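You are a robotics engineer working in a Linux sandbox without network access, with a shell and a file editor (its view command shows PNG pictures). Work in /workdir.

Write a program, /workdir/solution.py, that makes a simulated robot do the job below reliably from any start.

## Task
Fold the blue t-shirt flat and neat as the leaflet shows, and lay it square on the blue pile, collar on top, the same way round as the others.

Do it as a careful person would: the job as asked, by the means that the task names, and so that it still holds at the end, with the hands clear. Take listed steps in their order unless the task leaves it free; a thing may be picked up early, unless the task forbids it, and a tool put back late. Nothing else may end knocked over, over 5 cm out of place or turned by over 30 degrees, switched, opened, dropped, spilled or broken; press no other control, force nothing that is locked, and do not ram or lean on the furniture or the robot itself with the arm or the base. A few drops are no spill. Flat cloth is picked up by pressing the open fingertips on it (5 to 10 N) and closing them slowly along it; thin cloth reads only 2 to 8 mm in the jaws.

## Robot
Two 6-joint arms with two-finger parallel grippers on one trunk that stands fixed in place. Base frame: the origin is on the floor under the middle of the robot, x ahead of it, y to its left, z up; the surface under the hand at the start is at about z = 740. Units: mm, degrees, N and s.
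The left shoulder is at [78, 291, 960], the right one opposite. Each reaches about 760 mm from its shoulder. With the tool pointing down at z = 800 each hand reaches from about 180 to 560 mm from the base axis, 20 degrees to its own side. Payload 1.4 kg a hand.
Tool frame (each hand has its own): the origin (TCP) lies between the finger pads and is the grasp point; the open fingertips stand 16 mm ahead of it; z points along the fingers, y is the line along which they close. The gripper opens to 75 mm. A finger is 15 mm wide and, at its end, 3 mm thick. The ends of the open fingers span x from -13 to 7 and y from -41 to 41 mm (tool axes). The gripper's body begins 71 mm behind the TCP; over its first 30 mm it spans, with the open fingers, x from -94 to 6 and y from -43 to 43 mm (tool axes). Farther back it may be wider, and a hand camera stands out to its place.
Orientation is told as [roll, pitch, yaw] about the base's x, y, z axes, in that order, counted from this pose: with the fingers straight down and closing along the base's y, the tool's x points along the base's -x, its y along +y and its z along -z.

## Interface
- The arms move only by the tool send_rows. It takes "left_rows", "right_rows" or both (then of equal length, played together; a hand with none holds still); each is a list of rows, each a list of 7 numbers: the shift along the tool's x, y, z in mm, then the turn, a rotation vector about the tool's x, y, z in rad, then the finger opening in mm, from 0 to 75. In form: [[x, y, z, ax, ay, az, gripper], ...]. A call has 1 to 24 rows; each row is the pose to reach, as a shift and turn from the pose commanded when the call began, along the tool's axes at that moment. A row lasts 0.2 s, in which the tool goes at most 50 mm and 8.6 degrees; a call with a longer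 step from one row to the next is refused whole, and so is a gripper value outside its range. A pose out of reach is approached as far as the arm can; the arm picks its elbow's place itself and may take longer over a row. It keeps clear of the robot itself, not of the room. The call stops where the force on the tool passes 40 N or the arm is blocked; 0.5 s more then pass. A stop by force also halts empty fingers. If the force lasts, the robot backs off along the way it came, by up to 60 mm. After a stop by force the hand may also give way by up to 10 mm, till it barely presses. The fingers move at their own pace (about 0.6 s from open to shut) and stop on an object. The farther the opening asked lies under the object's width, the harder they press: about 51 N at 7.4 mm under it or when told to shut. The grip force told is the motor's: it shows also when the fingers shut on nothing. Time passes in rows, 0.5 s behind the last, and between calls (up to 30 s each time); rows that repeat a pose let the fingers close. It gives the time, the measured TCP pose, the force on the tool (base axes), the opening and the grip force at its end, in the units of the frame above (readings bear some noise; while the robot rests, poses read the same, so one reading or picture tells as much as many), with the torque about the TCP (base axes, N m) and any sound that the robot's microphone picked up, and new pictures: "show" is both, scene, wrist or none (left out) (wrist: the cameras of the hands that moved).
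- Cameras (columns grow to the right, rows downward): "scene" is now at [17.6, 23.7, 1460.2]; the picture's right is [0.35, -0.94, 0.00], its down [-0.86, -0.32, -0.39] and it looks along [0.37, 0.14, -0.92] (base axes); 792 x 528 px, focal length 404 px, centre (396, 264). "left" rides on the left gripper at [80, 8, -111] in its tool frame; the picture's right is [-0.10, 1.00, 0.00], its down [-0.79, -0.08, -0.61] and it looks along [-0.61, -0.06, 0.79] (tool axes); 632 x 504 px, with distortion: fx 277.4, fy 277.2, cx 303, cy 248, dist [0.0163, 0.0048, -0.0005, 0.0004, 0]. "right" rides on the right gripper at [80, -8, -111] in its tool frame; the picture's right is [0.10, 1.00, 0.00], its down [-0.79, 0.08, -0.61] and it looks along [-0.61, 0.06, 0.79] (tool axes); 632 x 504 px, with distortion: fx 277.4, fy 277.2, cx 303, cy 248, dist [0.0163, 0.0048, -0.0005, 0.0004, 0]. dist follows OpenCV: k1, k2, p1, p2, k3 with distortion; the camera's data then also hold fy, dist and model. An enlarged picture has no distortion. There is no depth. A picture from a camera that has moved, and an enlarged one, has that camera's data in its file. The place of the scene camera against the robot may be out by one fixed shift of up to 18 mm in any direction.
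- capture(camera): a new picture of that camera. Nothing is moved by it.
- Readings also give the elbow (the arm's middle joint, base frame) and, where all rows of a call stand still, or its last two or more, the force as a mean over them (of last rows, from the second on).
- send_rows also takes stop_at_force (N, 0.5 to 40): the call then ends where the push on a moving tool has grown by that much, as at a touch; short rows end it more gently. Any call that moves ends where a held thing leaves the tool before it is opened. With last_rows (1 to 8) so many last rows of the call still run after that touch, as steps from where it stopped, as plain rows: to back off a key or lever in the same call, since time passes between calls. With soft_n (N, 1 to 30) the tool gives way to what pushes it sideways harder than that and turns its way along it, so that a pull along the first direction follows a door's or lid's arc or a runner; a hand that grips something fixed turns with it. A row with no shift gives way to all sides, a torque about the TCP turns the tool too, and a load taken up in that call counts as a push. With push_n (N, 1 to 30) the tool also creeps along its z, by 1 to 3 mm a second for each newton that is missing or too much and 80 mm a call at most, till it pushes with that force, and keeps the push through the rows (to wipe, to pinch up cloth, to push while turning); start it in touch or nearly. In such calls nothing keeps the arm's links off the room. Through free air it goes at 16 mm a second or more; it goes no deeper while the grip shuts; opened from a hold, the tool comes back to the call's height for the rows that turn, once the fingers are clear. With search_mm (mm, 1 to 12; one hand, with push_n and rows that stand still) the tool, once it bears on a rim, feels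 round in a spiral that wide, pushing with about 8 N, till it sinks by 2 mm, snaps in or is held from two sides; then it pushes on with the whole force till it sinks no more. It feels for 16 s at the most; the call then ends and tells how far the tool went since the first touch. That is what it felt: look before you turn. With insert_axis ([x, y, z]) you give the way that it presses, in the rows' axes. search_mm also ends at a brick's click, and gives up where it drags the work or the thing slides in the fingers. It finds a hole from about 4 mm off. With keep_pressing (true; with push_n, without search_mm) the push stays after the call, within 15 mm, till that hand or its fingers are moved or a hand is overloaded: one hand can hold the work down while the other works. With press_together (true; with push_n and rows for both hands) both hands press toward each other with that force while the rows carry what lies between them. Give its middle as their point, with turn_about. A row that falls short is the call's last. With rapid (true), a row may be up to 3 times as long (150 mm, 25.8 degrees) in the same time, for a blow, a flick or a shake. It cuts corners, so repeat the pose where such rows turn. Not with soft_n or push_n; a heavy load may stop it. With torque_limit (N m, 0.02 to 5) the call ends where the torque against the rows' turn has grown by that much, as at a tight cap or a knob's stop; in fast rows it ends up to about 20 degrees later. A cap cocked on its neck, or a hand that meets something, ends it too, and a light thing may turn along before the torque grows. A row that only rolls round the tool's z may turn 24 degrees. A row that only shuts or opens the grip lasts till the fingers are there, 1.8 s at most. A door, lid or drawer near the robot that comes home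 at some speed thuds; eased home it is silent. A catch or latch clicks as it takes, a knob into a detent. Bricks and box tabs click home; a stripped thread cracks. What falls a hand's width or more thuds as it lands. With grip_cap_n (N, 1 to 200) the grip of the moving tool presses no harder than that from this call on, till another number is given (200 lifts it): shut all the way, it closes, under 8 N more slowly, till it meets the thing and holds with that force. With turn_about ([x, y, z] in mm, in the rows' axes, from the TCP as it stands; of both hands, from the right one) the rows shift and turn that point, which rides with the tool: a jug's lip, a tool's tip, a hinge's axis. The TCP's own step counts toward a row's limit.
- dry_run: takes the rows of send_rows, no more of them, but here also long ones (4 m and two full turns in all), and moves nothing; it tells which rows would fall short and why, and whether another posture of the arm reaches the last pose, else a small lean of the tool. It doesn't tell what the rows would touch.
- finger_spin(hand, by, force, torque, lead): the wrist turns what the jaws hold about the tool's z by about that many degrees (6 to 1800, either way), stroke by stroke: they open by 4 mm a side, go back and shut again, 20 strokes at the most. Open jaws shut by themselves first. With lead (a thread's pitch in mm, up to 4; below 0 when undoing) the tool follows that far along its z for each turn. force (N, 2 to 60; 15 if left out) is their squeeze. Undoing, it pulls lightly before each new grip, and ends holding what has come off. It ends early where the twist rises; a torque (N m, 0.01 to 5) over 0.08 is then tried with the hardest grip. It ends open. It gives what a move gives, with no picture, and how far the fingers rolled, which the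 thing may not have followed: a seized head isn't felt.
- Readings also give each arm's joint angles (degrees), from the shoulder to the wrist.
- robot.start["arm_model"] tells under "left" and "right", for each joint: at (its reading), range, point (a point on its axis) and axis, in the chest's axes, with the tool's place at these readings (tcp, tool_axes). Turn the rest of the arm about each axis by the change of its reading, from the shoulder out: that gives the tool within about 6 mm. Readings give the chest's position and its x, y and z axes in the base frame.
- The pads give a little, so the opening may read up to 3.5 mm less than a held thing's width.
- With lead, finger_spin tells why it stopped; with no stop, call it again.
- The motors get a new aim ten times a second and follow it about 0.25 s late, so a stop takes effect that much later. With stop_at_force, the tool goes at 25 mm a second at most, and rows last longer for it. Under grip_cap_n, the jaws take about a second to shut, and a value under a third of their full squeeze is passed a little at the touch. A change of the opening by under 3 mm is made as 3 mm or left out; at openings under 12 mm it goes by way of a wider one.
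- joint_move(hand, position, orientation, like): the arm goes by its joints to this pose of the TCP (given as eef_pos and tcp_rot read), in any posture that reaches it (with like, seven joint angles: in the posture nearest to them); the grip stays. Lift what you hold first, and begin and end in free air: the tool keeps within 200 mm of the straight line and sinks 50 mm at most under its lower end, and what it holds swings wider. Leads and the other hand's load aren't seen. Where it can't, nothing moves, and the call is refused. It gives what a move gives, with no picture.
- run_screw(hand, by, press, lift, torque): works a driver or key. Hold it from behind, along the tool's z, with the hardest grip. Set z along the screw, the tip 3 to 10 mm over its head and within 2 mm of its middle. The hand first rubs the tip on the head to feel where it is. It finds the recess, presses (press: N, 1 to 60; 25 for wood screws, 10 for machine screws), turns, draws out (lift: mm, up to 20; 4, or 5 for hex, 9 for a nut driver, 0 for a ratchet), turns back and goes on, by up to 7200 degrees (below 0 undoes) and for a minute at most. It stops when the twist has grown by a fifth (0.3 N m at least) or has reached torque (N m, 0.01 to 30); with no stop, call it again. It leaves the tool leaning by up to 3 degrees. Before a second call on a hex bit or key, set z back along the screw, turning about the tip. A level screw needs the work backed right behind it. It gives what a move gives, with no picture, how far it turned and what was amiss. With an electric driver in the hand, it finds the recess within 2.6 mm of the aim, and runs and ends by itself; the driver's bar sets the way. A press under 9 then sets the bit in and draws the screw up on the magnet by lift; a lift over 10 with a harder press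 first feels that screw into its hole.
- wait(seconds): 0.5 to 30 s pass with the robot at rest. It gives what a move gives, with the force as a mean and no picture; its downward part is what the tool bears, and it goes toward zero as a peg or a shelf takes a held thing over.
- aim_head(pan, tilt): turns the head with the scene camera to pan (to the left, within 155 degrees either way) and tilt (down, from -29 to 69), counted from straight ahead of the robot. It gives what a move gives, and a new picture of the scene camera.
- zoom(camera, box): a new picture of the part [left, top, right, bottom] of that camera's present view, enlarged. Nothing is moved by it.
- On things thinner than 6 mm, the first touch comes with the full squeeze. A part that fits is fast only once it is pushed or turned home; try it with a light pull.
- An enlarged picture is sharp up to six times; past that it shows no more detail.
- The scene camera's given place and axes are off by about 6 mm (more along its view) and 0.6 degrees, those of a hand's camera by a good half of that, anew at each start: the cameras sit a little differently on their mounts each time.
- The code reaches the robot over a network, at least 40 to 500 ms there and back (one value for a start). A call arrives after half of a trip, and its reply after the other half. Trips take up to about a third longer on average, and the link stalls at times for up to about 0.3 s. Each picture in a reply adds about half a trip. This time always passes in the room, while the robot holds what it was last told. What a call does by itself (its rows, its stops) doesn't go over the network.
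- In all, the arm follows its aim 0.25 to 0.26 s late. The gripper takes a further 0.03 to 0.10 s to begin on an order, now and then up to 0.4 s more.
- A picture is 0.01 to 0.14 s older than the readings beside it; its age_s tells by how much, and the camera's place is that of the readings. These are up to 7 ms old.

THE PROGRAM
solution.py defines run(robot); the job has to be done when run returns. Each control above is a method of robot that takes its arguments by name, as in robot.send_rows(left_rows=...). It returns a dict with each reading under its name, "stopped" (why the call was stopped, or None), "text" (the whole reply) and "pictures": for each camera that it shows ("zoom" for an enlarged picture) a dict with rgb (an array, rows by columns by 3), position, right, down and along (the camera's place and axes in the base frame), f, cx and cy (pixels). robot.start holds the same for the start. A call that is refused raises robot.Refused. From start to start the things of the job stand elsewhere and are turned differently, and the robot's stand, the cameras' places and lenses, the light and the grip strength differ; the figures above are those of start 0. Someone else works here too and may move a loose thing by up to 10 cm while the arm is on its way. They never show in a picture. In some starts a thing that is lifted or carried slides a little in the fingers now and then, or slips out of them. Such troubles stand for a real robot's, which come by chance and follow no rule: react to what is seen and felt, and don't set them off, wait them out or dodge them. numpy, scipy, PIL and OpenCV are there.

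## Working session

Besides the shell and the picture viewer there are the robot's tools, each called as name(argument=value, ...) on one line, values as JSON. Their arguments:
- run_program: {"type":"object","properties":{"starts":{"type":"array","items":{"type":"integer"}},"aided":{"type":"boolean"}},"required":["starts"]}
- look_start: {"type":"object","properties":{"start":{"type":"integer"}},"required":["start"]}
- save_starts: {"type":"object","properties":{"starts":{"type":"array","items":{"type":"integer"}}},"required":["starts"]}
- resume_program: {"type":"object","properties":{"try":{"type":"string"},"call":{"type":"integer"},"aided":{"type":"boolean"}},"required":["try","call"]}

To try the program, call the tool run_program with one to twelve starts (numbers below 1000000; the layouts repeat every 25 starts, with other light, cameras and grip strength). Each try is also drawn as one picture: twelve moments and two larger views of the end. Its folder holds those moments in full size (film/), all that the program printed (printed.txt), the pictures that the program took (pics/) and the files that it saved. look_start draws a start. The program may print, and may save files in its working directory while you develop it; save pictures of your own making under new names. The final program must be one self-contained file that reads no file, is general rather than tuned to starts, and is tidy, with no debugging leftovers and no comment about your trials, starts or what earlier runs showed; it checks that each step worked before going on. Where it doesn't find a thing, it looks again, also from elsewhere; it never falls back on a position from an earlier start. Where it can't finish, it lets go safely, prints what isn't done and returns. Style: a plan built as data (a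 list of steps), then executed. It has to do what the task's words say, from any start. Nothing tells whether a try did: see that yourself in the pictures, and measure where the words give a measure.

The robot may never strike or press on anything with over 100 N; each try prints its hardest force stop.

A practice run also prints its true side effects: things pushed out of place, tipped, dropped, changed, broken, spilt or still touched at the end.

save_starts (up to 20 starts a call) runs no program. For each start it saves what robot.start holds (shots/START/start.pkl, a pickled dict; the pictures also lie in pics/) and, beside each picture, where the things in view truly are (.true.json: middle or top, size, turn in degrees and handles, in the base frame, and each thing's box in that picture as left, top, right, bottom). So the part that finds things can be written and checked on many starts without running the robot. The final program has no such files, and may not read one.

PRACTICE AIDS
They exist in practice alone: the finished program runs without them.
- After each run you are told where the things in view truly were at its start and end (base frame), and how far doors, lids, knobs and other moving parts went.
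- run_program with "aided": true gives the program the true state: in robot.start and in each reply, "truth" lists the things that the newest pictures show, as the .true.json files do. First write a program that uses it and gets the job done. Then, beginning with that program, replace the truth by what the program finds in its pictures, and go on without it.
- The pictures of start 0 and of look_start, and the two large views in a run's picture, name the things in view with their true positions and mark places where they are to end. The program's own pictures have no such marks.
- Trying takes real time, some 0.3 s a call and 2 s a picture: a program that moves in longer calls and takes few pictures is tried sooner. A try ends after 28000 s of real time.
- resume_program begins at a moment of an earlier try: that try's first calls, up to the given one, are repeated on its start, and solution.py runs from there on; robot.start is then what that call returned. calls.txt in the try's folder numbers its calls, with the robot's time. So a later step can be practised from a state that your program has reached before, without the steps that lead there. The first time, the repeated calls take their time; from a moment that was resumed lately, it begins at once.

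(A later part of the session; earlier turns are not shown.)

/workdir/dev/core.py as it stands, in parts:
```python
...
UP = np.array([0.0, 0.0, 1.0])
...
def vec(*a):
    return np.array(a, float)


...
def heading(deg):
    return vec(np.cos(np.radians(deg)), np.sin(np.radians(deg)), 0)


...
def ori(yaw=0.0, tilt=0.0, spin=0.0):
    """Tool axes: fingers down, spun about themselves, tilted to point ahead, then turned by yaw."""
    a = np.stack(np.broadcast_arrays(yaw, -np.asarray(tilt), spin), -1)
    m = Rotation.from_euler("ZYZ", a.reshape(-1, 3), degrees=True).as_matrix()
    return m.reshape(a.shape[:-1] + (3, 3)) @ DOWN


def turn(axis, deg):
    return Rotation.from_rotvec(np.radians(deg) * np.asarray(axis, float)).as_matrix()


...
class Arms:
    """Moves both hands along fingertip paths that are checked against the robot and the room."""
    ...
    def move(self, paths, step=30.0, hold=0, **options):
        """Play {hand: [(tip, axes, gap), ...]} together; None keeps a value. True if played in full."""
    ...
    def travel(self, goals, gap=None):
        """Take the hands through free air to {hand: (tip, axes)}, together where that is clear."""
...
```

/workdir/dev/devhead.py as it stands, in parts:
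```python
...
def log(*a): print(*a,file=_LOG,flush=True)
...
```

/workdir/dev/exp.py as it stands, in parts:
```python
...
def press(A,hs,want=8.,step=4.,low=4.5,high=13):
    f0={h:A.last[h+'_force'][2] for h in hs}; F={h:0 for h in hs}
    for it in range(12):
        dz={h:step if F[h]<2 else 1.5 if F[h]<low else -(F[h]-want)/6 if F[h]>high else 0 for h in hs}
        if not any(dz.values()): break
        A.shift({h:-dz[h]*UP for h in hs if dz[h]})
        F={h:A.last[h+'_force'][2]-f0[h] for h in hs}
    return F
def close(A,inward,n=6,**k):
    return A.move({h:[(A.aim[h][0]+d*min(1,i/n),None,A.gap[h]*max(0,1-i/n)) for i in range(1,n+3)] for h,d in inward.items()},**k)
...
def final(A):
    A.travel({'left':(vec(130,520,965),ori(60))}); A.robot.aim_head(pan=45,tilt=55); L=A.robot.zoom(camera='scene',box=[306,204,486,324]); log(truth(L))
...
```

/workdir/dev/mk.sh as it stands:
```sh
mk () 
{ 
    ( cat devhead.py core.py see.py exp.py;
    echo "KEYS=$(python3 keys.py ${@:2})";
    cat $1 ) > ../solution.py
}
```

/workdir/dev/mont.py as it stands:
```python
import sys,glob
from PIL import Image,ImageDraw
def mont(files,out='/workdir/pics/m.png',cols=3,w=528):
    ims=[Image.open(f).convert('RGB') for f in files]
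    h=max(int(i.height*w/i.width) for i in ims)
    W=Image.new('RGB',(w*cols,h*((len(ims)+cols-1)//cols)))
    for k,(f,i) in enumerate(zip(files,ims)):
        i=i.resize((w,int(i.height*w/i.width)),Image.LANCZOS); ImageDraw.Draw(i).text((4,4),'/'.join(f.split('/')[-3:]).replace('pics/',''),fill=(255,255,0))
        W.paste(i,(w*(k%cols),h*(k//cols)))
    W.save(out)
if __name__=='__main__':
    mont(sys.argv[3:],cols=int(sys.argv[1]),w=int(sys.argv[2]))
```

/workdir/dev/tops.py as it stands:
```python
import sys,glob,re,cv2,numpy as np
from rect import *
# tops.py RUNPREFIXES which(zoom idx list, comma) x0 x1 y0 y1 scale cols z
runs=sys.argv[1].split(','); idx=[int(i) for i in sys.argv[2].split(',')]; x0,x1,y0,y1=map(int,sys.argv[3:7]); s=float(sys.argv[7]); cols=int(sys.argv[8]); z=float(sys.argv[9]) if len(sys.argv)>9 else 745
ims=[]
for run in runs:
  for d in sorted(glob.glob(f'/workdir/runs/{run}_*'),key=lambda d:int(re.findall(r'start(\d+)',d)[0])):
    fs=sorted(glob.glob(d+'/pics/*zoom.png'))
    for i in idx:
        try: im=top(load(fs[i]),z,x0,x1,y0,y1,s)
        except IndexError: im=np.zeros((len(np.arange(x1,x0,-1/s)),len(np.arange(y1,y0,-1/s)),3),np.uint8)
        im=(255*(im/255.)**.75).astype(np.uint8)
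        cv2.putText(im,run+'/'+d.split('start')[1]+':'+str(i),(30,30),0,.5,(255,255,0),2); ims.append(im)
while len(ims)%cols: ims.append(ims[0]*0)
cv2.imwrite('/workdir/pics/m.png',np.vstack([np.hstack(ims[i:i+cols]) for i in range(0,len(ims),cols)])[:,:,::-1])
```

View /workdir/pics/m2.png

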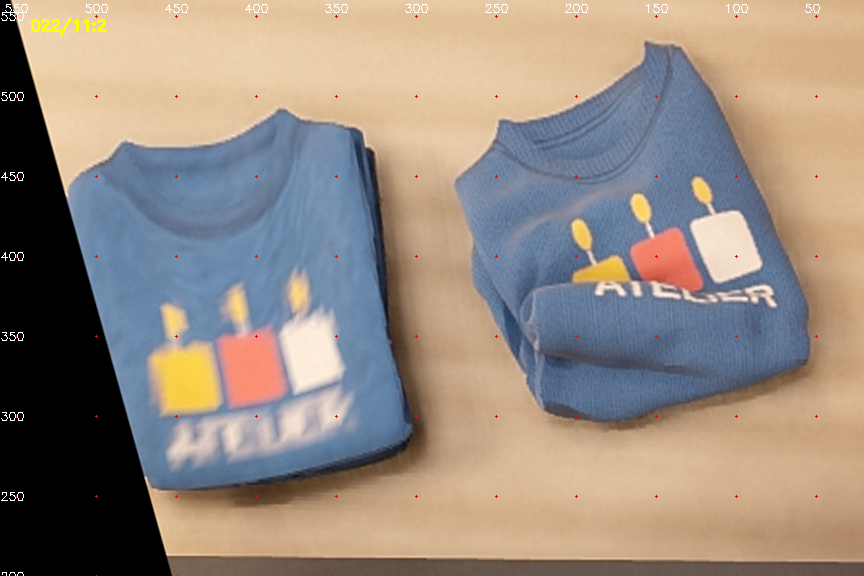

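View /workdir/pics/m.png

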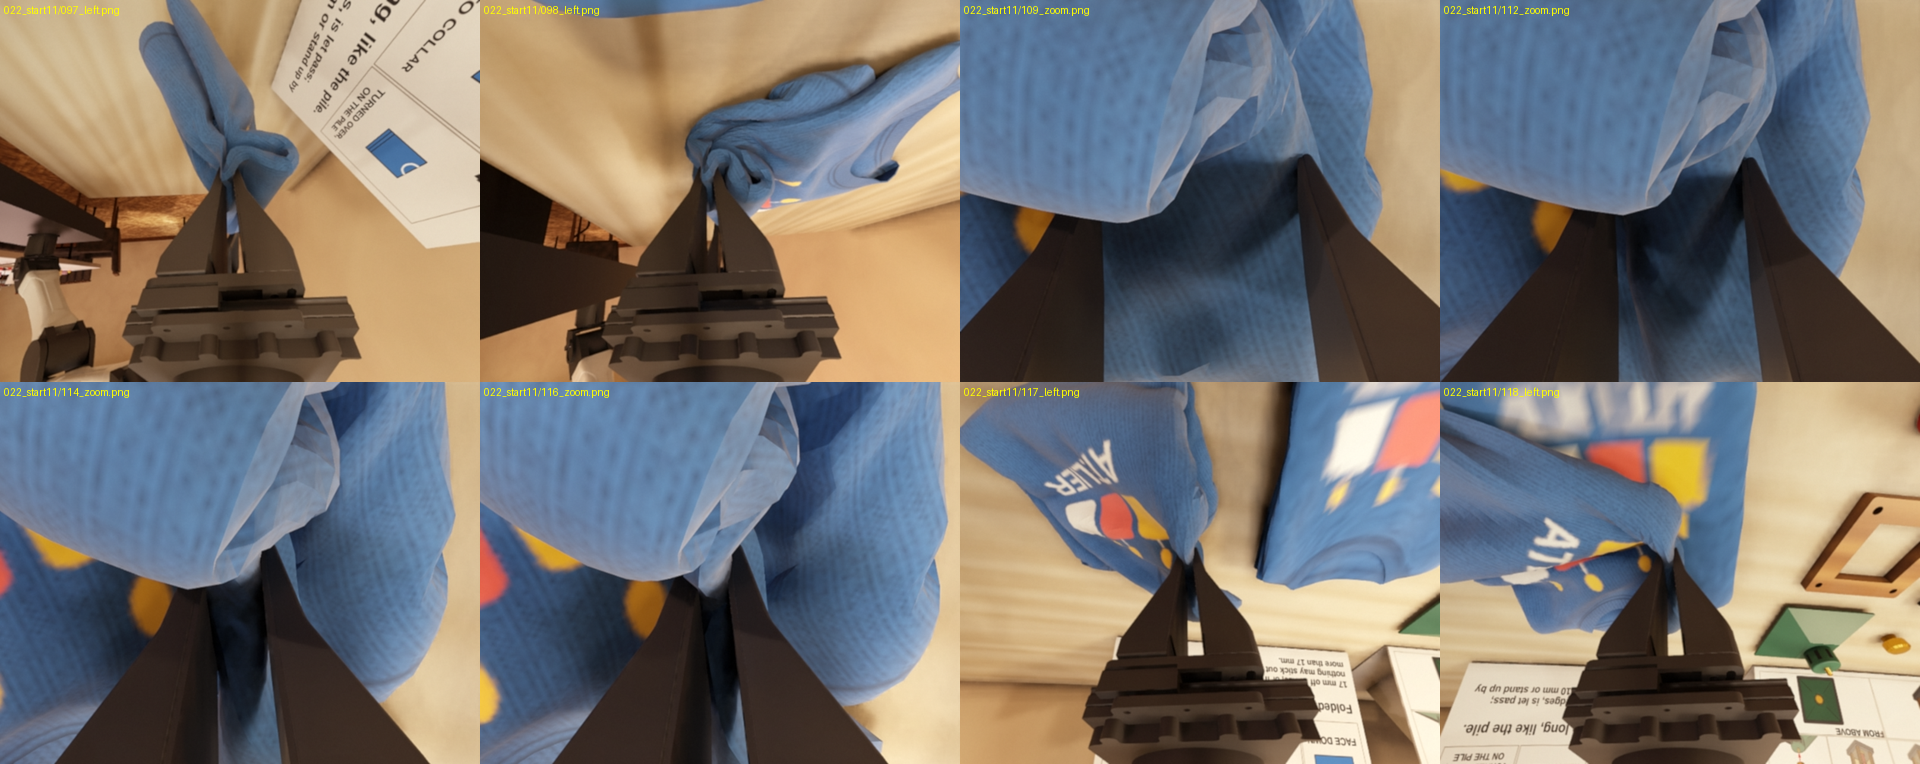

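```bash
cd /workdir/runs && for d in 01[3-9]* 02*; do echo $d $(ls $d | tr '\n' ' ') $(tail -n 4 $d/solution.py 2>/dev/null | cut -c1-200 | tr '\n' '|'); done; cat ../dev/e8.py ../dev/e9.py ../dev/e10.py ../dev/e11.py
```

```text
013_start11 calls.txt film film.png log.txt pics printed.txt solution.py def run(robot):| A=Arms(robot); A.travel({"right":PARK["right"]})| turn_over(A,vec(322,-5,740),0,vec(345,402,782),12)| A.travel({'left':(vec(130,520,965),ori(60))}); robot.aim_head(pan=45,tilt=55); L=robot.zoom(camera='scene',box=[276,184,516,344]); log(L['truth'])|
014_start11 calls.txt film film.png log.txt pics printed.txt solution.py A=Arms(robot)| flip2(A,vec(322,-5,740),0)| L=look(A); t=truth(L)[0]; log(t)| twirl(A,'left',vec(*np.mean(t['corners'],0)[:2],740),180); L=look(A); log(truth(L))|
015_start11 calls.txt film film.png log.txt pics printed.txt solution.py G=C+heading(b-90)*275; G[2]=740| flip2(A,vec(322,-5,740),0,G)| L=look(A); c,a=pose(truth(L)[0]); log(c,a)| twirl(A,'left',c,(b-a)%360,z=12); L=look(A); c,a=pose(truth(L)[0]); log(c,a)|
016_start11 calls.txt film film.png log.txt pics printed.txt solution.py a=-8; c=vec(398,123,740)| twirl(A,'left',c,22,z=12); a=12| onto(A,c+heading(a+90)*90,a,C,b)| A.travel({'left':(vec(130,520,965),ori(60))}); robot.aim_head(pan=45,tilt=55); L=robot.zoom(camera='scene',box=[276,184,516,344]); log(L['truth'])|
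017_start11 calls.txt film film.png log.txt pics printed.txt solution.py KEYS=[(313.8, 358.3)]|def run(robot):| A=Arms(robot); C=vec(345,402,782); b=12| hang_over(A,vec(425,85,740),0,C,b); final(A)|
018_start11 calls.txt film film.png log.txt pics printed.txt solution.py KEYS=[(313.8, 358.3)]|def run(robot):| A=Arms(robot)| roll(A,'right',vec(425,-95,740),0,H=95,run=255); look(A)|
019_start11 calls.txt film film.png log.txt pics printed.txt solution.py KEYS=[(313.8, 358.3)]|def run(robot):| A=Arms(robot); C=vec(345,402,782); b=12| hang_over(A,vec(425,85,740),0,C,b); final(A)|
020_start11 calls.txt film film.png log.txt pics printed.txt solution.py return R|KEYS=[(313.8, 358.3)]|def run(robot):| A=Arms(robot); hang_over(A,vec(425,85,740),0,vec(345,402,782),12,under=1,grip=35); final(A)|
021_start11 calls.txt film film.png log.txt pics printed.txt solution.py return R|KEYS=[(313.8, 358.3)]|def run(robot):| A=Arms(robot); hang_over(A,vec(425,85,740),0,vec(345,402,782),12,OP=32,out=7,grip=22,HL=190,HT=150,run=200,place=25,pics=False); final(A)|
022_start11 calls.txt film film.png log.txt pics printed.txt solution.py c=vec(428,-4,740); twirl(A,'left',c,185,z=12); L=look(A); c,a,w,l=packet(L,c,0)| G=C+heading(b-90)*250-heading(b)*110; G[2]=740| flip3(A,c+heading(a)*l/2,a,G,b); L=look(A); c,a,w,l=packet(L,G+heading(b)*110,b)| tow(A,c+heading(a+90)*w/2,a,C,b,w); final(A)|
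def pose(t):
    c=np.array(t['centre']); n=np.array(t['neck']); a=np.degrees(np.arctan2(*(n-c)[1::-1])); c=n-heading(a)*100; c[2]=740; return c,a
def run(robot):
    A=Arms(robot); C=vec(345,402,782); b=12
    G=C+heading(b-90)*275; G[2]=740
    flip2(A,vec(322,-5,740),0,G)
    L=look(A); c,a=pose(truth(L)[0]); log(c,a)
    twirl(A,'left',c,(b-a)%360,z=12); L=look(A); c,a=pose(truth(L)[0]); log(c,a)
def run(robot):
    A=Arms(robot); C=vec(345,402,782); b=12
    a=-8; c=vec(398,123,740)
    twirl(A,'left',c,22,z=12); a=12
    onto(A,c+heading(a+90)*90,a,C,b)
    A.travel({'left':(vec(130,520,965),ori(60))}); robot.aim_head(pan=45,tilt=55); L=robot.zoom(camera='scene',box=[276,184,516,344]); log(L['truth'])
def run(robot):
    A=Arms(robot); hang_over(A,vec(425,85,740),0,vec(345,402,782),12,OP=32,out=7,grip=22,HL=190,HT=150,run=200,place=25,pics=False); final(A)
def run(robot):
    A=Arms(robot)
    roll(A,'right',vec(425,-95,740),0,H=95,run=255); look(A)
```

```bash
cd /workdir/dev && cat >> exp.py <<'EOF'
def hump(A,hs,c,R,w,OP,low=5.5,n=8,stay=.5):
    A.travel({h:(c[h]+60*UP,R[h]) for h in hs},gap={h:OP for h in hs}); A.move({h:[(c[h]+12*UP,None,None)] for h in hs}); press(A,hs,step=3,low=low)
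    close(A,{h:w[h]*OP*stay for h in hs},n=n)
def tow2(A,E,a,C,b,W,OP=40,out=-12,HZ=65,ENDZ=14,rel=None,du=0,watch=True,lean=0):
    h='left'; w=heading(a-90); grip=OP-out; l=heading(b+90); R1=turn(heading(b),-lean)@ori(b); rel=rel or OP
    hump(A,[h],{h:E+heading(a)*du+w*(OP/2-out)},{h:ori(a)},{h:w},OP)
    C=C+heading(b)*du
    p=C-l*(94+grip+70); p[2]=765
    A.move({h:[(A.aim[h][0]+12*UP,None,0),(p,ori(b),0)]},step=15,show='scene')
    if watch: A.travel({'right':(vec(520,40,850),ori(105,38))})
    def see(): A.robot.zoom(camera='right',box=[143,100,463,356])
    see()
    for g in [(C-l*(94+grip-10)+UP*HZ,R1,0),(C-l*70+UP*HZ,R1,0),(C-l*10+UP*(HZ*.7),R1,0),(C+l*(W/2-grip)+UP*ENDZ,ori(b),0)]:
        A.move({h:[g]},step=12); see()
    p=A.aim[h][0]
    A.move({h:[(p+l*rel/4,None,rel/2),(p+l*rel/2,None,rel),(p+l*rel/2+UP*60,None,rel)]},step=6); see()
EOF
cat > e13.py <<'EOF'
def run(robot):
    A=Arms(robot); C=vec(345,402,782); b=12
    tow2(A,vec(425,84,740),0,C,b,178); final(A); robot.zoom(camera='right',box=[143,100,463,356])
EOF
. ./mk.sh; mk e13.py 11; python3 fake.py 11
```

```text
start 11 sim t 39 cpu 0.2 {}
```

resume_program(try="012_start11", call=44, aided=true)

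```text
start 11: the program ran to its end; ended at 167 s after 24 calls; force stops 0; side effects: none; picture: runs/023_start11/film.png
truly, at the start (base frame, mm): blue t-shirt middle [428.0, 0.0, 742.0], its own corners (two of the hem, then the upper outer ends) [[197.0, -166.0, 742.0], [196.0, 167.0, 742.0], [543.0, 253.0, 743.0], [543.0, -252.0, 743.0]], the middle of its top edge [631.0, 0.0, 742.0], 100% lying open; folded blue t-shirt middle [345.0, 402.0, 771.0], turned -78.0 degrees; folded blue t-shirt middle [355.0, 414.0, 750.0], turned -80.0 degrees; leaflet middle [725.0, 355.0, 873.0], turned -90.0 degrees
truly, at the end (base frame, mm): blue t-shirt middle [367.0, 311.0, 776.0], its own corners (two of the hem, then the upper outer ends) [[471.0, 279.0, 756.0], [435.0, 417.0, 796.0], [341.0, 225.0, 756.0], [411.0, 272.0, 760.0]], the middle of its top edge [455.0, 195.0, 742.0], 34% lying open; red pillar candle middle [237.0, 620.0, 771.0], turned 90.0 degrees; candle socket middle [237.0, 705.0, 748.0], turned 90.0 degrees; folded blue t-shirt middle [345.0, 402.0, 771.0], turned -78.0 degrees; folded blue t-shirt middle [355.0, 414.0, 750.0], turned -80.0 degrees; top frame middle [352.0, 660.0, 746.0], turned -90.0 degrees; leaflet middle [725.0, 355.0, 873.0], turned -90.0 degrees; lantern base middle [357.0, 830.0, 752.0], turned -90.0 degrees
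```

```bash
cd /workdir/dev; python3 mont.py 4 480 $(ls ../runs/023_start11/pics/*zoom.png | tail -8); grep -E "gap [0-9]\.|>" ../runs/023_start11/log.txt | cut -c1-150
```

```text
  t=132.2 l aim [425.  32. 743.] err [-2.1  5.9  6. ] ori [-0. -1.  1.] F [0.2, 2.6, 9.4] gap 4.1 gf 50.6
  t=135.6 l aim [389.9 190.7 765. ] err [ 0.8 -0.2 -1.2] ori [12. -0. -0.] F [1.9, -0.9, -0.5] gap 4.1 gf 51.1
  t=145.4 l aim [373.3 269.  847. ] err [-0.2 -0.7 -1.7] ori [12. -0. -0.] F [0.1, -2.3, -0.1] gap 4.1 gf 50.6
  t=148.4 l aim [359.6 333.5 847. ] err [ 0.  -0.  -1.1] ori [12. -0.  0.] F [0.3, -0.5, -0.9] gap 4.1 gf 50.9
  t=151.3 l aim [347.1 392.2 827.5] err [ 0.5 -0.8 -0.3] ori [12.  0. -0.] F [1.6, -1.1, -0.2] gap 4.1 gf 50.9
  t=154.2 l aim [337.3 438.2 796. ] err [ 0.2 -2.3  0.9] ori [12. -0. -1.] F [0.3, -1.0, 1.1] gap 4.1 gf 51.3
```

View /workdir/pics/m.png

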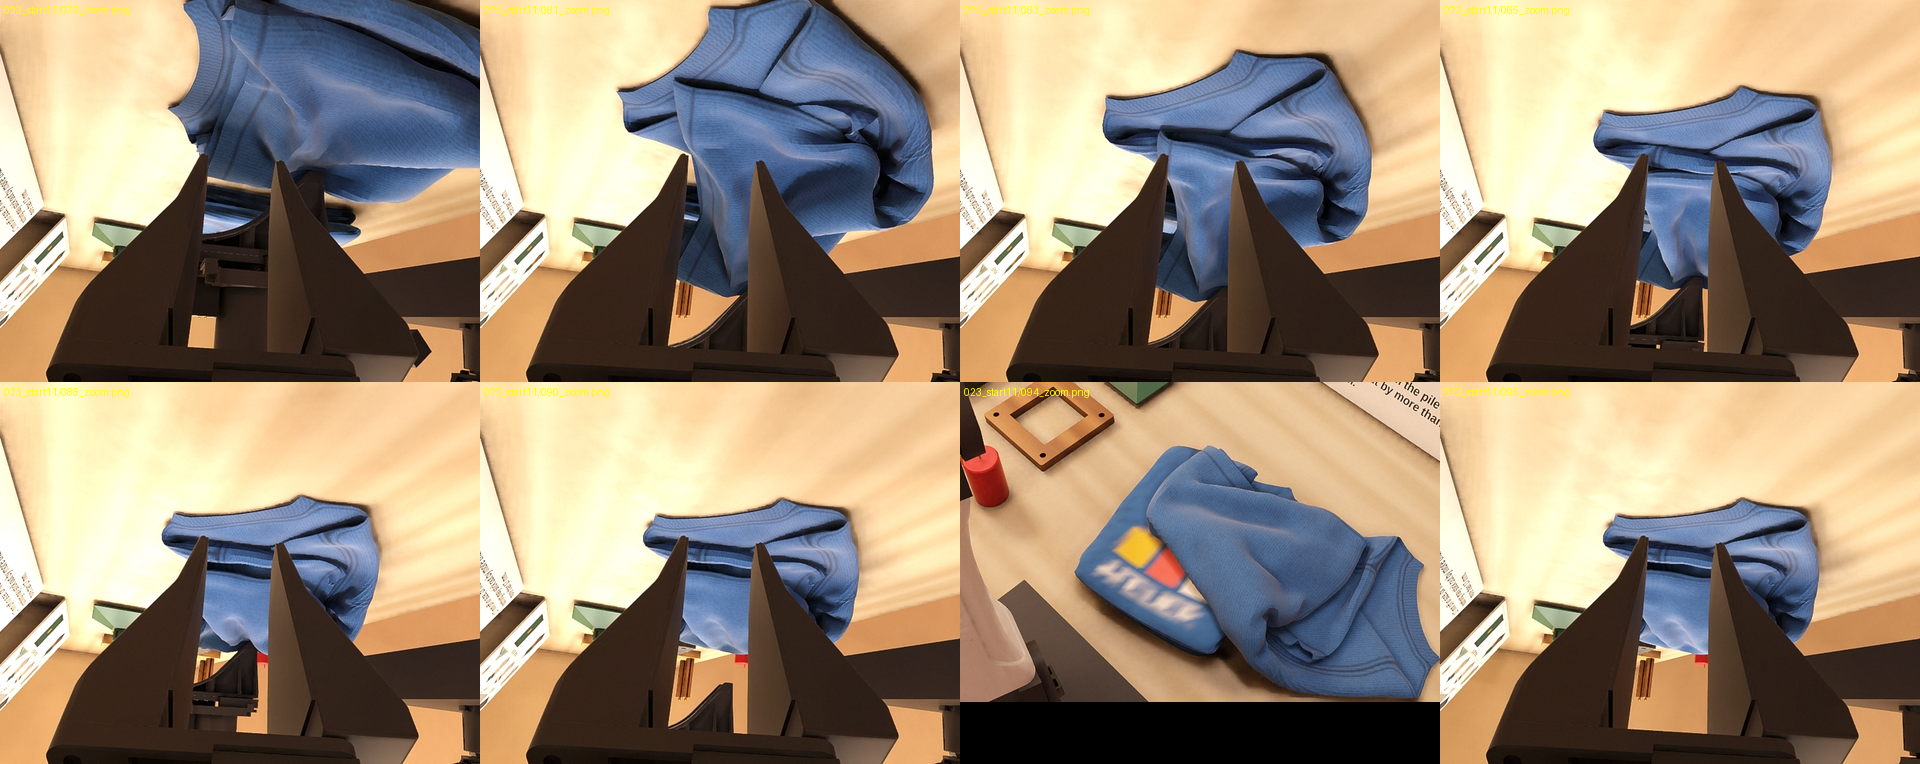

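```bash
cd /workdir/dev && ls ../runs/013_start11/pics/*.png ../runs/016_start11/pics/*.png | sed 's/.*runs.//' | tr '\n' ' '; python3 mont.py 4 480 $(ls ../runs/013_start11/pics/*_left.png | tail -4) $(ls ../runs/013_start11/pics/*zoom.png | tail -1) $(ls ../runs/016_start11/pics/*_left.png | tail -2) $(ls ../runs/016_start11/pics/*zoom.png | tail -1)
```

```text
013_start11/pics/065_zoom.png 013_start11/pics/075_left.png 013_start11/pics/077_left.png 013_start11/pics/077_scene.png 013_start11/pics/078_left.png 013_start11/pics/078_scene.png 013_start11/pics/079_left.png 013_start11/pics/079_scene.png 013_start11/pics/080_left.png 013_start11/pics/080_scene.png 013_start11/pics/081_left.png 013_start11/pics/081_scene.png 013_start11/pics/084_scene.png 013_start11/pics/085_zoom.png 016_start11/pics/094_zoom.png 016_start11/pics/099_left.png 016_start11/pics/101_left.png 016_start11/pics/108_left.png 016_start11/pics/110_left.png 016_start11/pics/110_scene.png 016_start11/pics/111_left.png 016_start11/pics/111_scene.png 016_start11/pics/112_left.png 016_start11/pics/112_scene.png 016_start11/pics/115_scene.png 016_start11/pics/116_zoom.png 
```

View /workdir/pics/m.png

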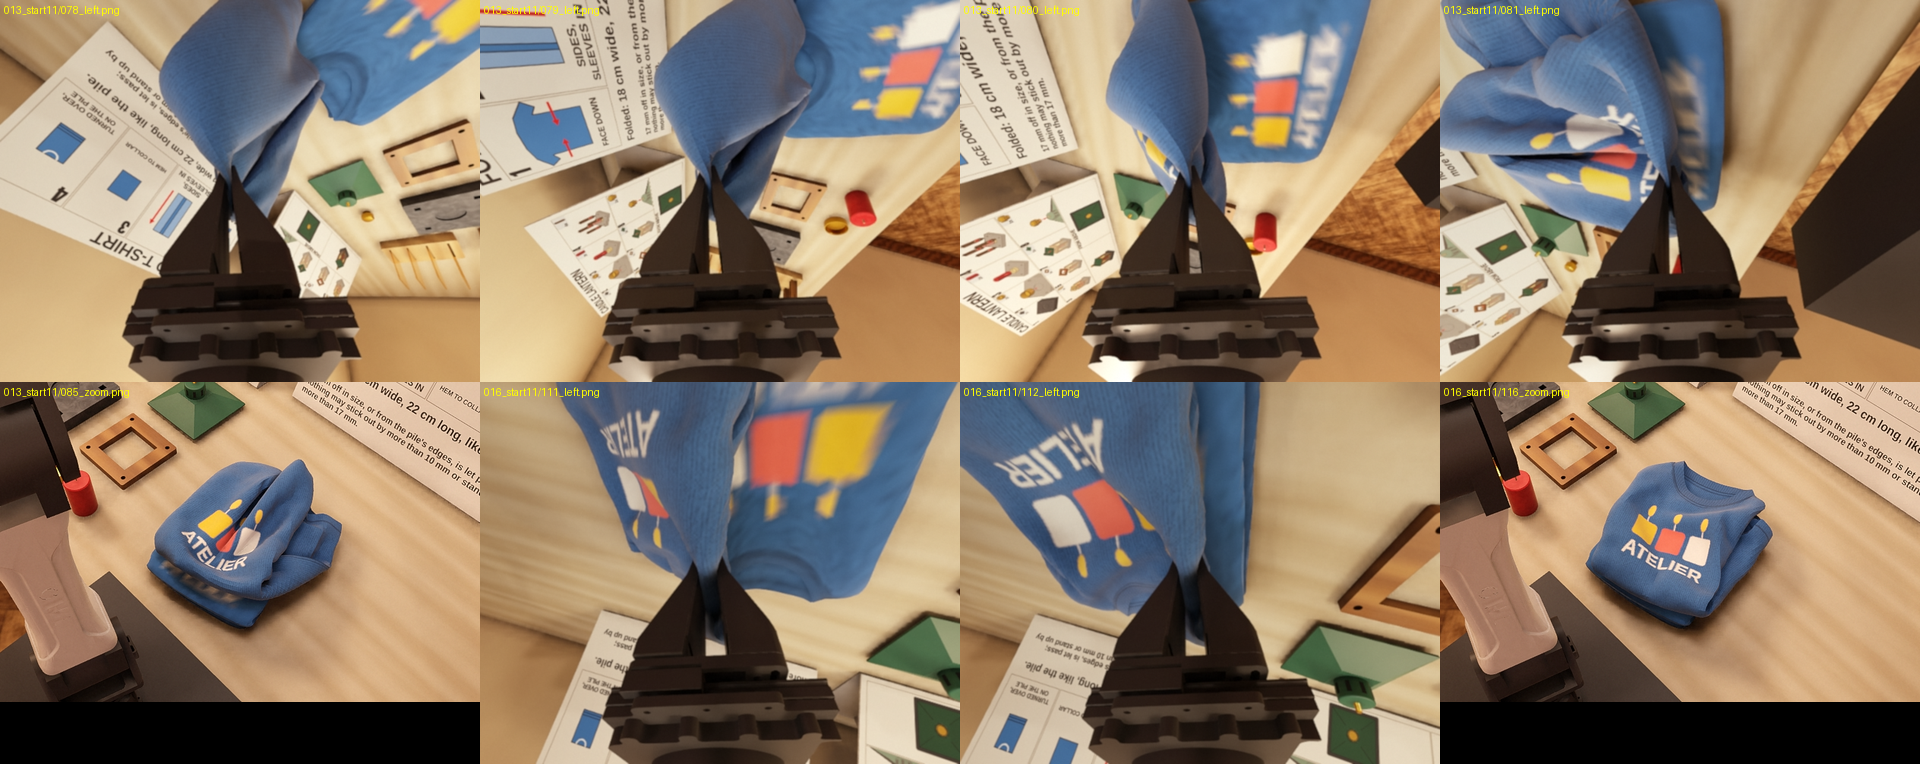

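```bash
cd /workdir/dev && ls ../runs/019_start11/pics/*.png | sed 's/.*pics.//' | tr '\n' ' '; python3 mont.py 4 480 $(ls ../runs/019_start11/pics/*_zoom.png | tail -5) $(ls ../runs/019_start11/pics/*_left.png | tail -4) $(ls ../runs/017_start11/pics/*zoom.png | tail -1) $(ls ../runs/018_start11/pics/*zoom.png | tail -1) $(ls ../runs/021_start11/pics/*zoom.png | tail -1); grep -h "gap [0-9]\." ../runs/01[6789]_start11/log.txt ../runs/021_start11/log.txt | cut -c1-130 | awk '{print $1,$(NF-2)}' | tr '\n' ' '
```

```text
066_zoom.png 074_zoom.png 077_zoom.png 079_zoom.png 081_zoom.png 082_left.png 082_scene.png 083_left.png 083_scene.png 084_left.png 084_scene.png 085_left.png 085_scene.png 088_scene.png 089_zoom.png t=206.5 8.8 t=209.3 8.8 t=212.3 8.8 t=215.5 8.8 t=130.3 8.7 t=133.8 8.3 t=140.0 8.2 t=142.7 8.2 t=145.8 8.2 t=128.9 8.7 t=130.9 8.3 t=133.3 8.3 t=135.8 8.3 t=138.3 8.3 t=136.4 7.5 t=140.8 7.3 t=147.1 7.1 t=149.7 7.0 t=152.8 7.0 t=132.7 9.0 t=134.7 4.1 t=138.3 3.9 t=144.3 3.9 t=147.0 3.9 t=150.1 3.9 
```

View /workdir/pics/m.png

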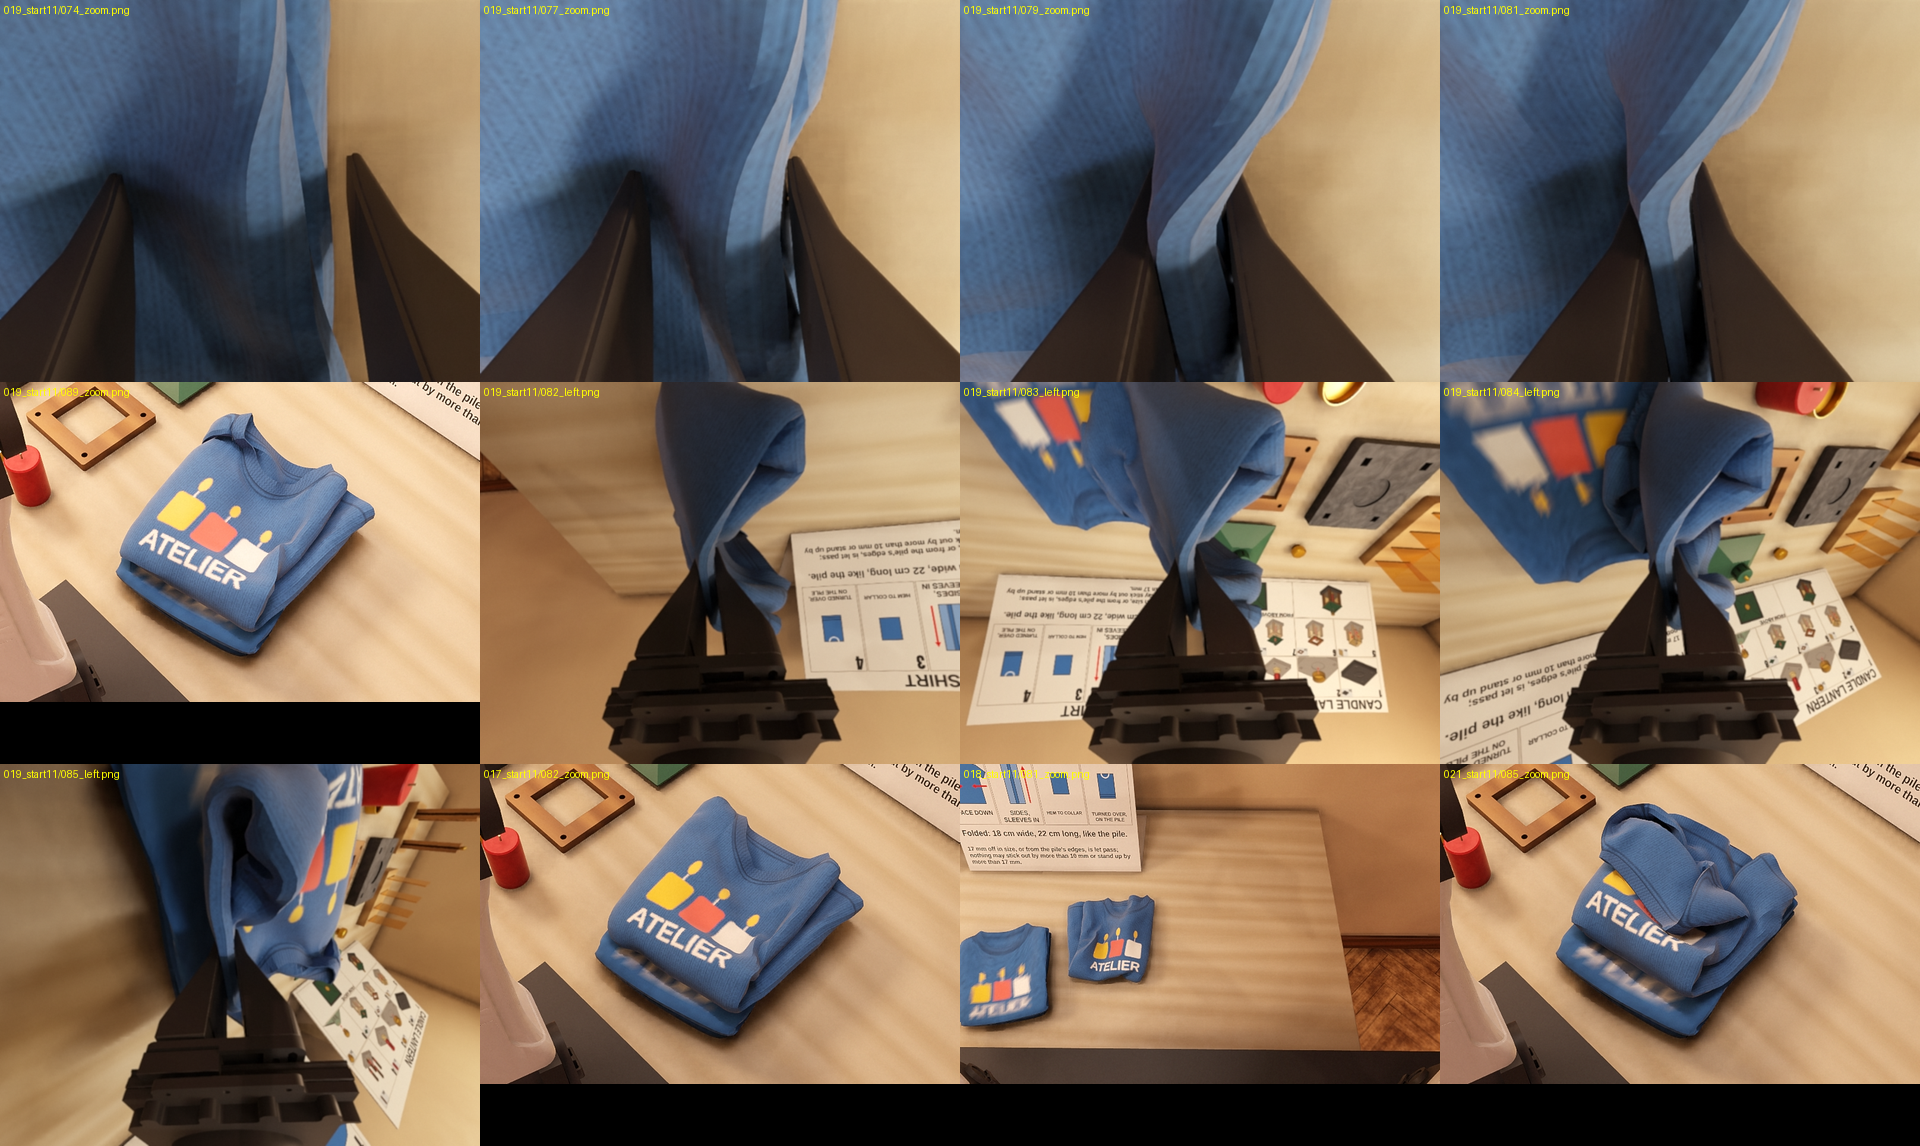

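```bash
cd /workdir/dev && cat >> exp.py <<'EOF'
def arc(W,a,R,by,n=None):
    """trailer wheel path: travel is along -heading(a)"""
    n=n or int(abs(by)/6)+1; out=[]
    for i in range(n):
        W=W-heading(a+by/n/2)*R*np.radians(abs(by))/n; a+=by/n; out.append((W,a))
    return out
def trailer(A,E,a,C,b,OP=40,out=6,L=150,R1=30,R2=30,HZ=40,HP=22,HT=25,ENDZ=14,LEN=208,rel=30,sweep=20,lead=0,vg=0):
    h='left'; fa=heading(a); grip=OP-out
    hump(A,[h],{h:E+fa*(OP/2-out)+heading(a+90)*vg},{h:ori(a+90)},{h:fa},OP)
    def pose(W,t,z,ld=0): p=W-heading(t)*L+heading(t+90)*vg; p[2]=z; return (p,ori(t+90+ld),0)
    W0=E+fa*(grip+L); WF=C+heading(b)*(-LEN/2+grip+L)
    best=None
    for t in np.arange(-120,-40,.5):
        W1=arc(W0,a,R1,t-a)[-1][0]; W2=WF-(arc(0*WF,t,R2,b-t)[-1][0]); e=abs((W2-W1)@heading(t+90))
        if best is None or e<best[0]: best=(e,t,W1,W2)
    _,t,W1,W2=best; log('trailer',best)
    A.move({h:[pose(W0,a,740+HT)]+[pose(*q,740+HT) for q in arc(W0,a,R1,t-a)]},step=12,show='scene')
    A.robot.zoom(camera='scene',box=[196,90,596,357])
    line=[W1+(W2-W1)*s for s in np.linspace(0,1,21)[1:]]
    def z(W):
        d=(W-heading(t)*L-C)@heading(b-90)
        return np.interp(d,[0,70,130,190],[782+HP,782+HZ,782+HZ,740+HT])
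    A.move({h:[pose(W,t,z(W)) for W in line]},step=20,show='both')
    A.robot.zoom(camera='scene',box=[146,90,546,357])
    q=arc(W2,t,R2,b-t); A.move({h:[pose(*k,782+HP) for k in q[:len(q)//2]]},step=12,show='both')
    A.move({h:[pose(*k,782+HP) for k in q[len(q)//2:]]+[pose(*q[-1],782+ENDZ)]},step=12,show='both')
    fb=heading(b); p=A.aim[h][0]
    A.move({h:[(p-fb*rel/2,None,rel),(p-fb*(rel/2+sweep),None,rel),(p-fb*(rel/2+sweep)+60*UP,None,rel)]},step=6)
EOF
cat > e14.py <<'EOF'
def run(robot):
    A=Arms(robot); C=vec(345,402,782); b=12
    trailer(A,vec(322,-5,740),0,C,b); final(A)
EOF
. ./mk.sh; mk e14.py 11; python3 fake.py 11; grep trailer log.txt
```

```text
start 11 sim t 47 cpu 0.2 {('left joint', 0): -15.4, ('left joint', 10): -15.4}
trailer (np.float64(0.5203813556253029), np.float64(-87.5), array([476. ,  23.7, 740. ]), array([459.5, 390.6, 782. ]))
```

```bash
cd /workdir/dev && python3 - <<'EOF'
s=open('exp.py').read()
s=s.replace("hump(A,[h],{h:E+fa*(OP/2-out)+heading(a+90)*vg},{h:ori(a+90)},{h:fa},OP)","hump(A,[h],{h:E+fa*(OP/2-out)+heading(a+90)*vg},{h:ori(a+90+lead)},{h:fa},OP)")
s=s.replace("return (p,ori(t+90+ld),0)","return (p,ori(t+90+lead),0)")
open('exp.py','w').write(s)
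EOF
sed -i 's/C,b); final/C,b,lead=-19); final/' e14.py; . ./mk.sh; mk e14.py 11; python3 fake.py 11
```

```text
start 11 sim t 45 cpu 0.2 {}
```

resume_program(try="012_start11", call=44, aided=true)

```text
start 11: the program ran to its end; ended at 171 s after 19 calls; force stops 0; side effects: none; picture: runs/024_start11/film.png
truly, at the start (base frame, mm): blue t-shirt middle [428.0, 0.0, 742.0], its own corners (two of the hem, then the upper outer ends) [[197.0, -166.0, 742.0], [196.0, 167.0, 742.0], [543.0, 253.0, 743.0], [543.0, -252.0, 743.0]], the middle of its top edge [631.0, 0.0, 742.0], 100% lying open; folded blue t-shirt middle [345.0, 402.0, 771.0], turned -78.0 degrees; folded blue t-shirt middle [355.0, 414.0, 750.0], turned -80.0 degrees; leaflet middle [725.0, 355.0, 873.0], turned -90.0 degrees
truly, at the end (base frame, mm): blue t-shirt middle [327.0, 448.0, 789.0], its own corners (two of the hem, then the upper outer ends) [[434.0, 482.0, 789.0], [373.0, 543.0, 758.0], [374.0, 419.0, 798.0], [325.0, 488.0, 794.0]], the middle of its top edge [405.0, 517.0, 760.0], 24% lying open; red pillar candle middle [237.0, 620.0, 771.0], turned 90.0 degrees; candle socket middle [237.0, 705.0, 748.0], turned 90.0 degrees; folded blue t-shirt middle [344.0, 400.0, 771.0], turned -76.0 degrees; folded blue t-shirt middle [355.0, 414.0, 750.0], turned -80.0 degrees; top frame middle [352.0, 660.0, 746.0], turned -90.0 degrees; lantern base middle [357.0, 830.0, 752.0], turned -90.0 degrees
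```

```bash
cd /workdir/dev; d=$(ls -d ../runs/* | tail -1); python3 mont.py 3 600 $(ls $d/pics/*zoom.png | tail -3) $(ls $d/pics/*left.png | tail -3); grep -E "gap [0-9]\.|>" $d/log.txt | cut -c1-150
```

```text
  t=133.3 l aim [356.   -5.  741.5] err [-4.1 -4.2  3.1] ori [71. -1.  0.] F [-2.1, 0.8, 4.9] gap 4.1 gf 51.2
  t=139.1 l aim [413.6 146.9 765. ] err [-0.2 -0.7 -0.6] ori [ 8.  0. -0.] F [-0.3, -0.3, 1.1] gap 4.1 gf 50.6
  t=141.9 l aim [469.5 173.6 765. ] err [-0.1  0.  -0.1] ori [-16.   0.   0.] F [-2.2, 0.8, -0.6] gap 4.1 gf 51.0
  t=148.7 l aim [452.9 540.4 804. ] err [-0.3  0.2 -0.1] ori [-16.  -0.   0.] F [-1.8, -2.4, -0.1] gap 4.1 gf 50.7
  t=154.1 l aim [335.3 509.8 804. ] err [ 1.9  1.1 -1.2] ori [29.  0. -0.] F [1.7, 0.2, -0.6] gap 4.1 gf 51.1
  t=159.4 l aim [276.5 387.4 796. ] err [ 0.7  2.  -0.2] ori [82.  0. -0.] F [-0.9, 0.3, 1.2] gap 4.1 gf 51.1
```

View /workdir/pics/m.png

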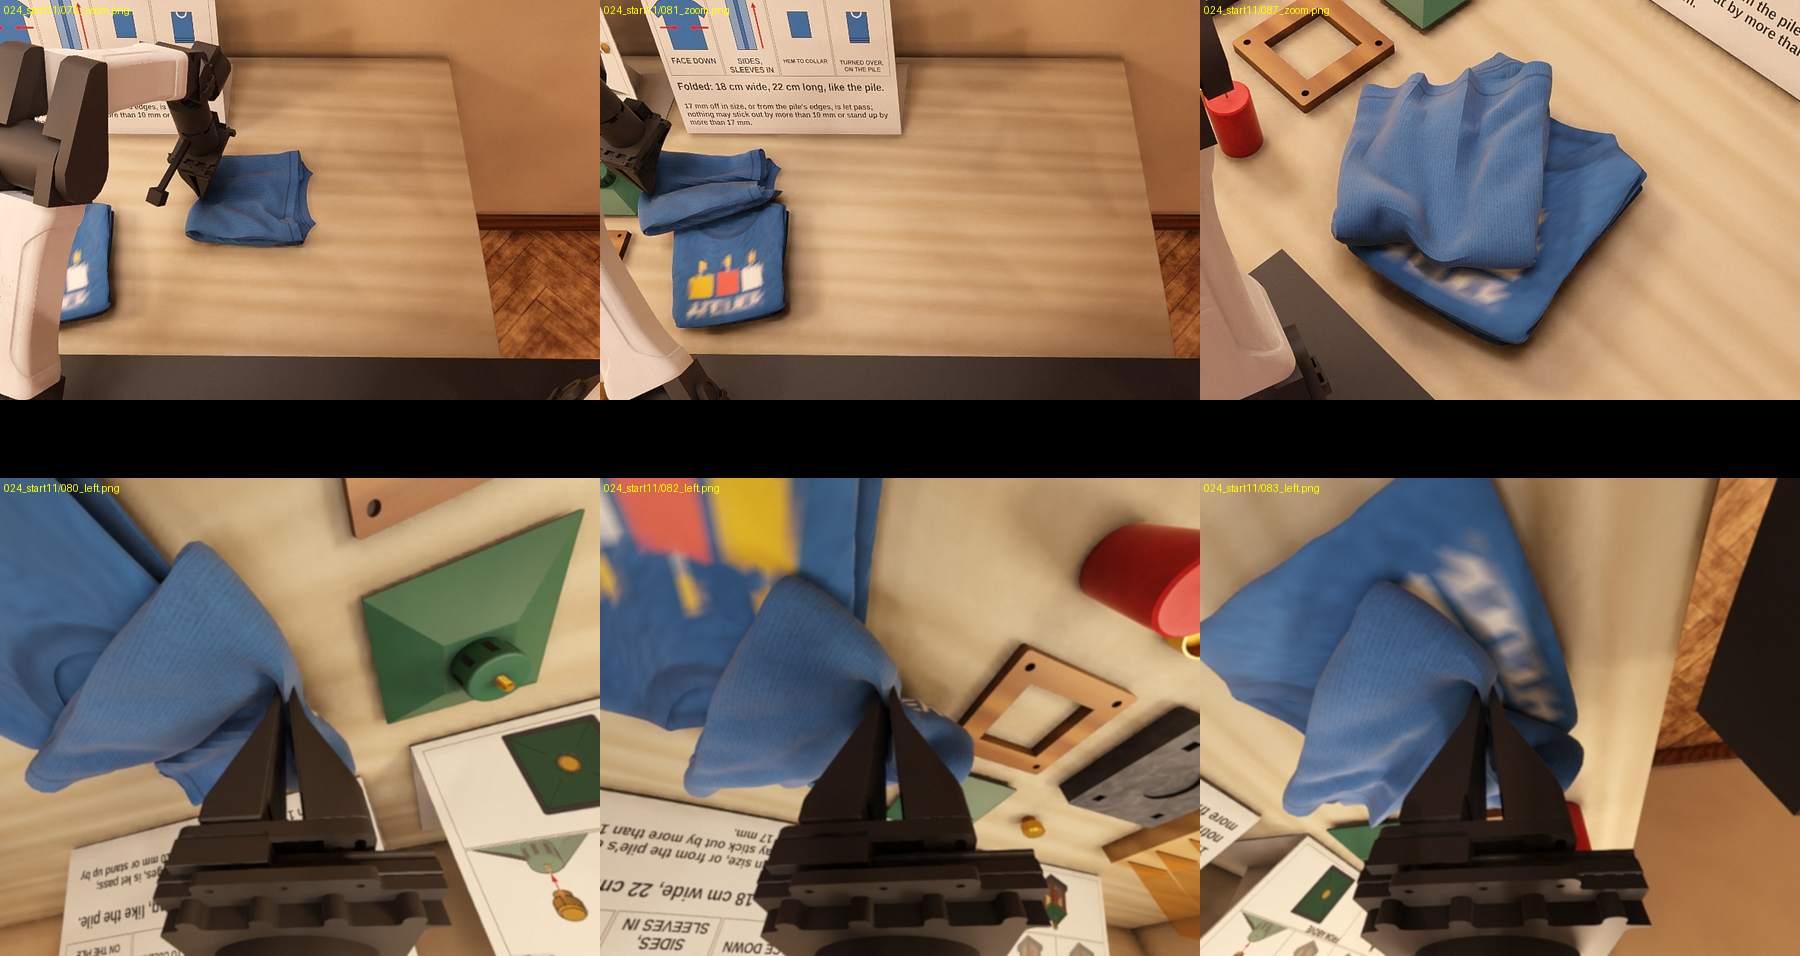

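```bash
cd /workdir/dev && python3 tops.py 014,015 0,1 250 620 -150 280 1.3 2 752; grep TRUTH ../runs/014_start11/log.txt ../runs/015_start11/log.txt; cat ../runs/015_start11/calls.txt | cut -c1-100 | sed -n 40,70p; grep -A14 "^def flip2" ../runs/014_start11/solution.py | cut -c1-200
```

```text
../runs/014_start11/log.txt:TRUTH [[472.0, -89.0, 742.0], [475.0, 36.0, 742.0], [537.0, -67.0, 749.0], [494.0, 16.0, 759.0]] 818.0 [422.0, -19.0, 742.0]
../runs/014_start11/log.txt:TRUTH [[472.0, -89.0, 742.0], [475.0, 36.0, 742.0], [537.0, -67.0, 749.0], [494.0, 16.0, 759.0]] 817.0 [422.0, -19.0, 742.0]
../runs/015_start11/log.txt:TRUTH [[338.0, 53.0, 744.0], [337.0, 196.0, 744.0], [404.0, 70.0, 749.0], [379.0, 159.0, 758.0]] 780.0 [301.0, 122.0, 742.0]
../runs/015_start11/log.txt:TRUTH [[479.0, 184.0, 745.0], [454.0, 43.0, 744.0], [409.0, 179.0, 749.0], [420.0, 84.0, 756.0]] 780.0 [504.0, 109.0, 742.0]
40 98.1 s send_rows
41 103.0 s send_rows
42 110.7 s send_rows
43 116.5 s send_rows
44 117.0 s zoom
45 123.2 s send_rows
46 124.7 s send_rows
47 126.0 s send_rows
48 127.3 s send_rows
49 130.3 s send_rows
50 135.2 s send_rows
51 137.4 s send_rows
52 140.5 s send_rows
53 143.8 s send_rows
54 149.7 s send_rows
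55 150.2 s zoom
56 156.3 s send_rows
57 158.0 s send_rows
58 159.2 s send_rows
59 160.4 s send_rows
60 166.4 s send_rows
61 170.0 s send_rows
62 171.8 s send_rows
63 175.3 s send_rows
64 175.8 s zoom
def flip2(A,E,a,OP=55,out=8,vg=62,tilt=30,scoop=15,HL=225,XL=330,ENDZ=25,phi=0,rel=30,sweep=25,run=185,pics=True,stay=.5):
    fa=heading(a); side=heading(a+90); R={h:turn(side,-scoop)@ori(a-90*SIDE[h],tilt) for h in HANDS}
    rise=OP/2*np.sin(np.radians(scoop))
    c={h:E+fa*(OP/2-out)+side*SIDE[h]*vg+UP*rise for h in HANDS}
    A.travel({h:(c[h]+70*UP,R[h]) for h in c},gap={h:OP for h in c}); A.move({h:[(c[h]+8*UP,None,None)] for h in c}); press(A,HANDS,step=4)
    if pics: A.robot.capture(camera='left')
    close(A,{h:fa*OP*stay-UP*rise for h in c},n=8)
    if pics: A.robot.capture(camera='left')
    top={h:A.aim[h][0]*vec(1,1,0)+fa*(XL-A.aim['left'][0][0])+UP*(740+HL) for h in c}
    A.move({h:[(A.aim[h][0]+fa*20+UP*80,None,0),(top[h],None,0)] for h in c},step=20,hold=2,show='both')
    T=np.linspace(0,np.pi/2,13)[1:]; paths={}; other=None
    for h in ('left','right','left'):
        tips=np.array([top[h]+fa*run*np.sin(t)-UP*(HL-ENDZ)*(.5*(1-np.cos(t))+.5*t/T[-1]) for t in T])
        Rs=carry_ori(A,h,R[h],tips,turn(side,phi)@ori(a-90*SIDE[h],tilt),other)
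        other=posture(h,tips,Rs)[2]; paths[h]=[(p,r,0) for p,r in zip(tips,Rs)]
```

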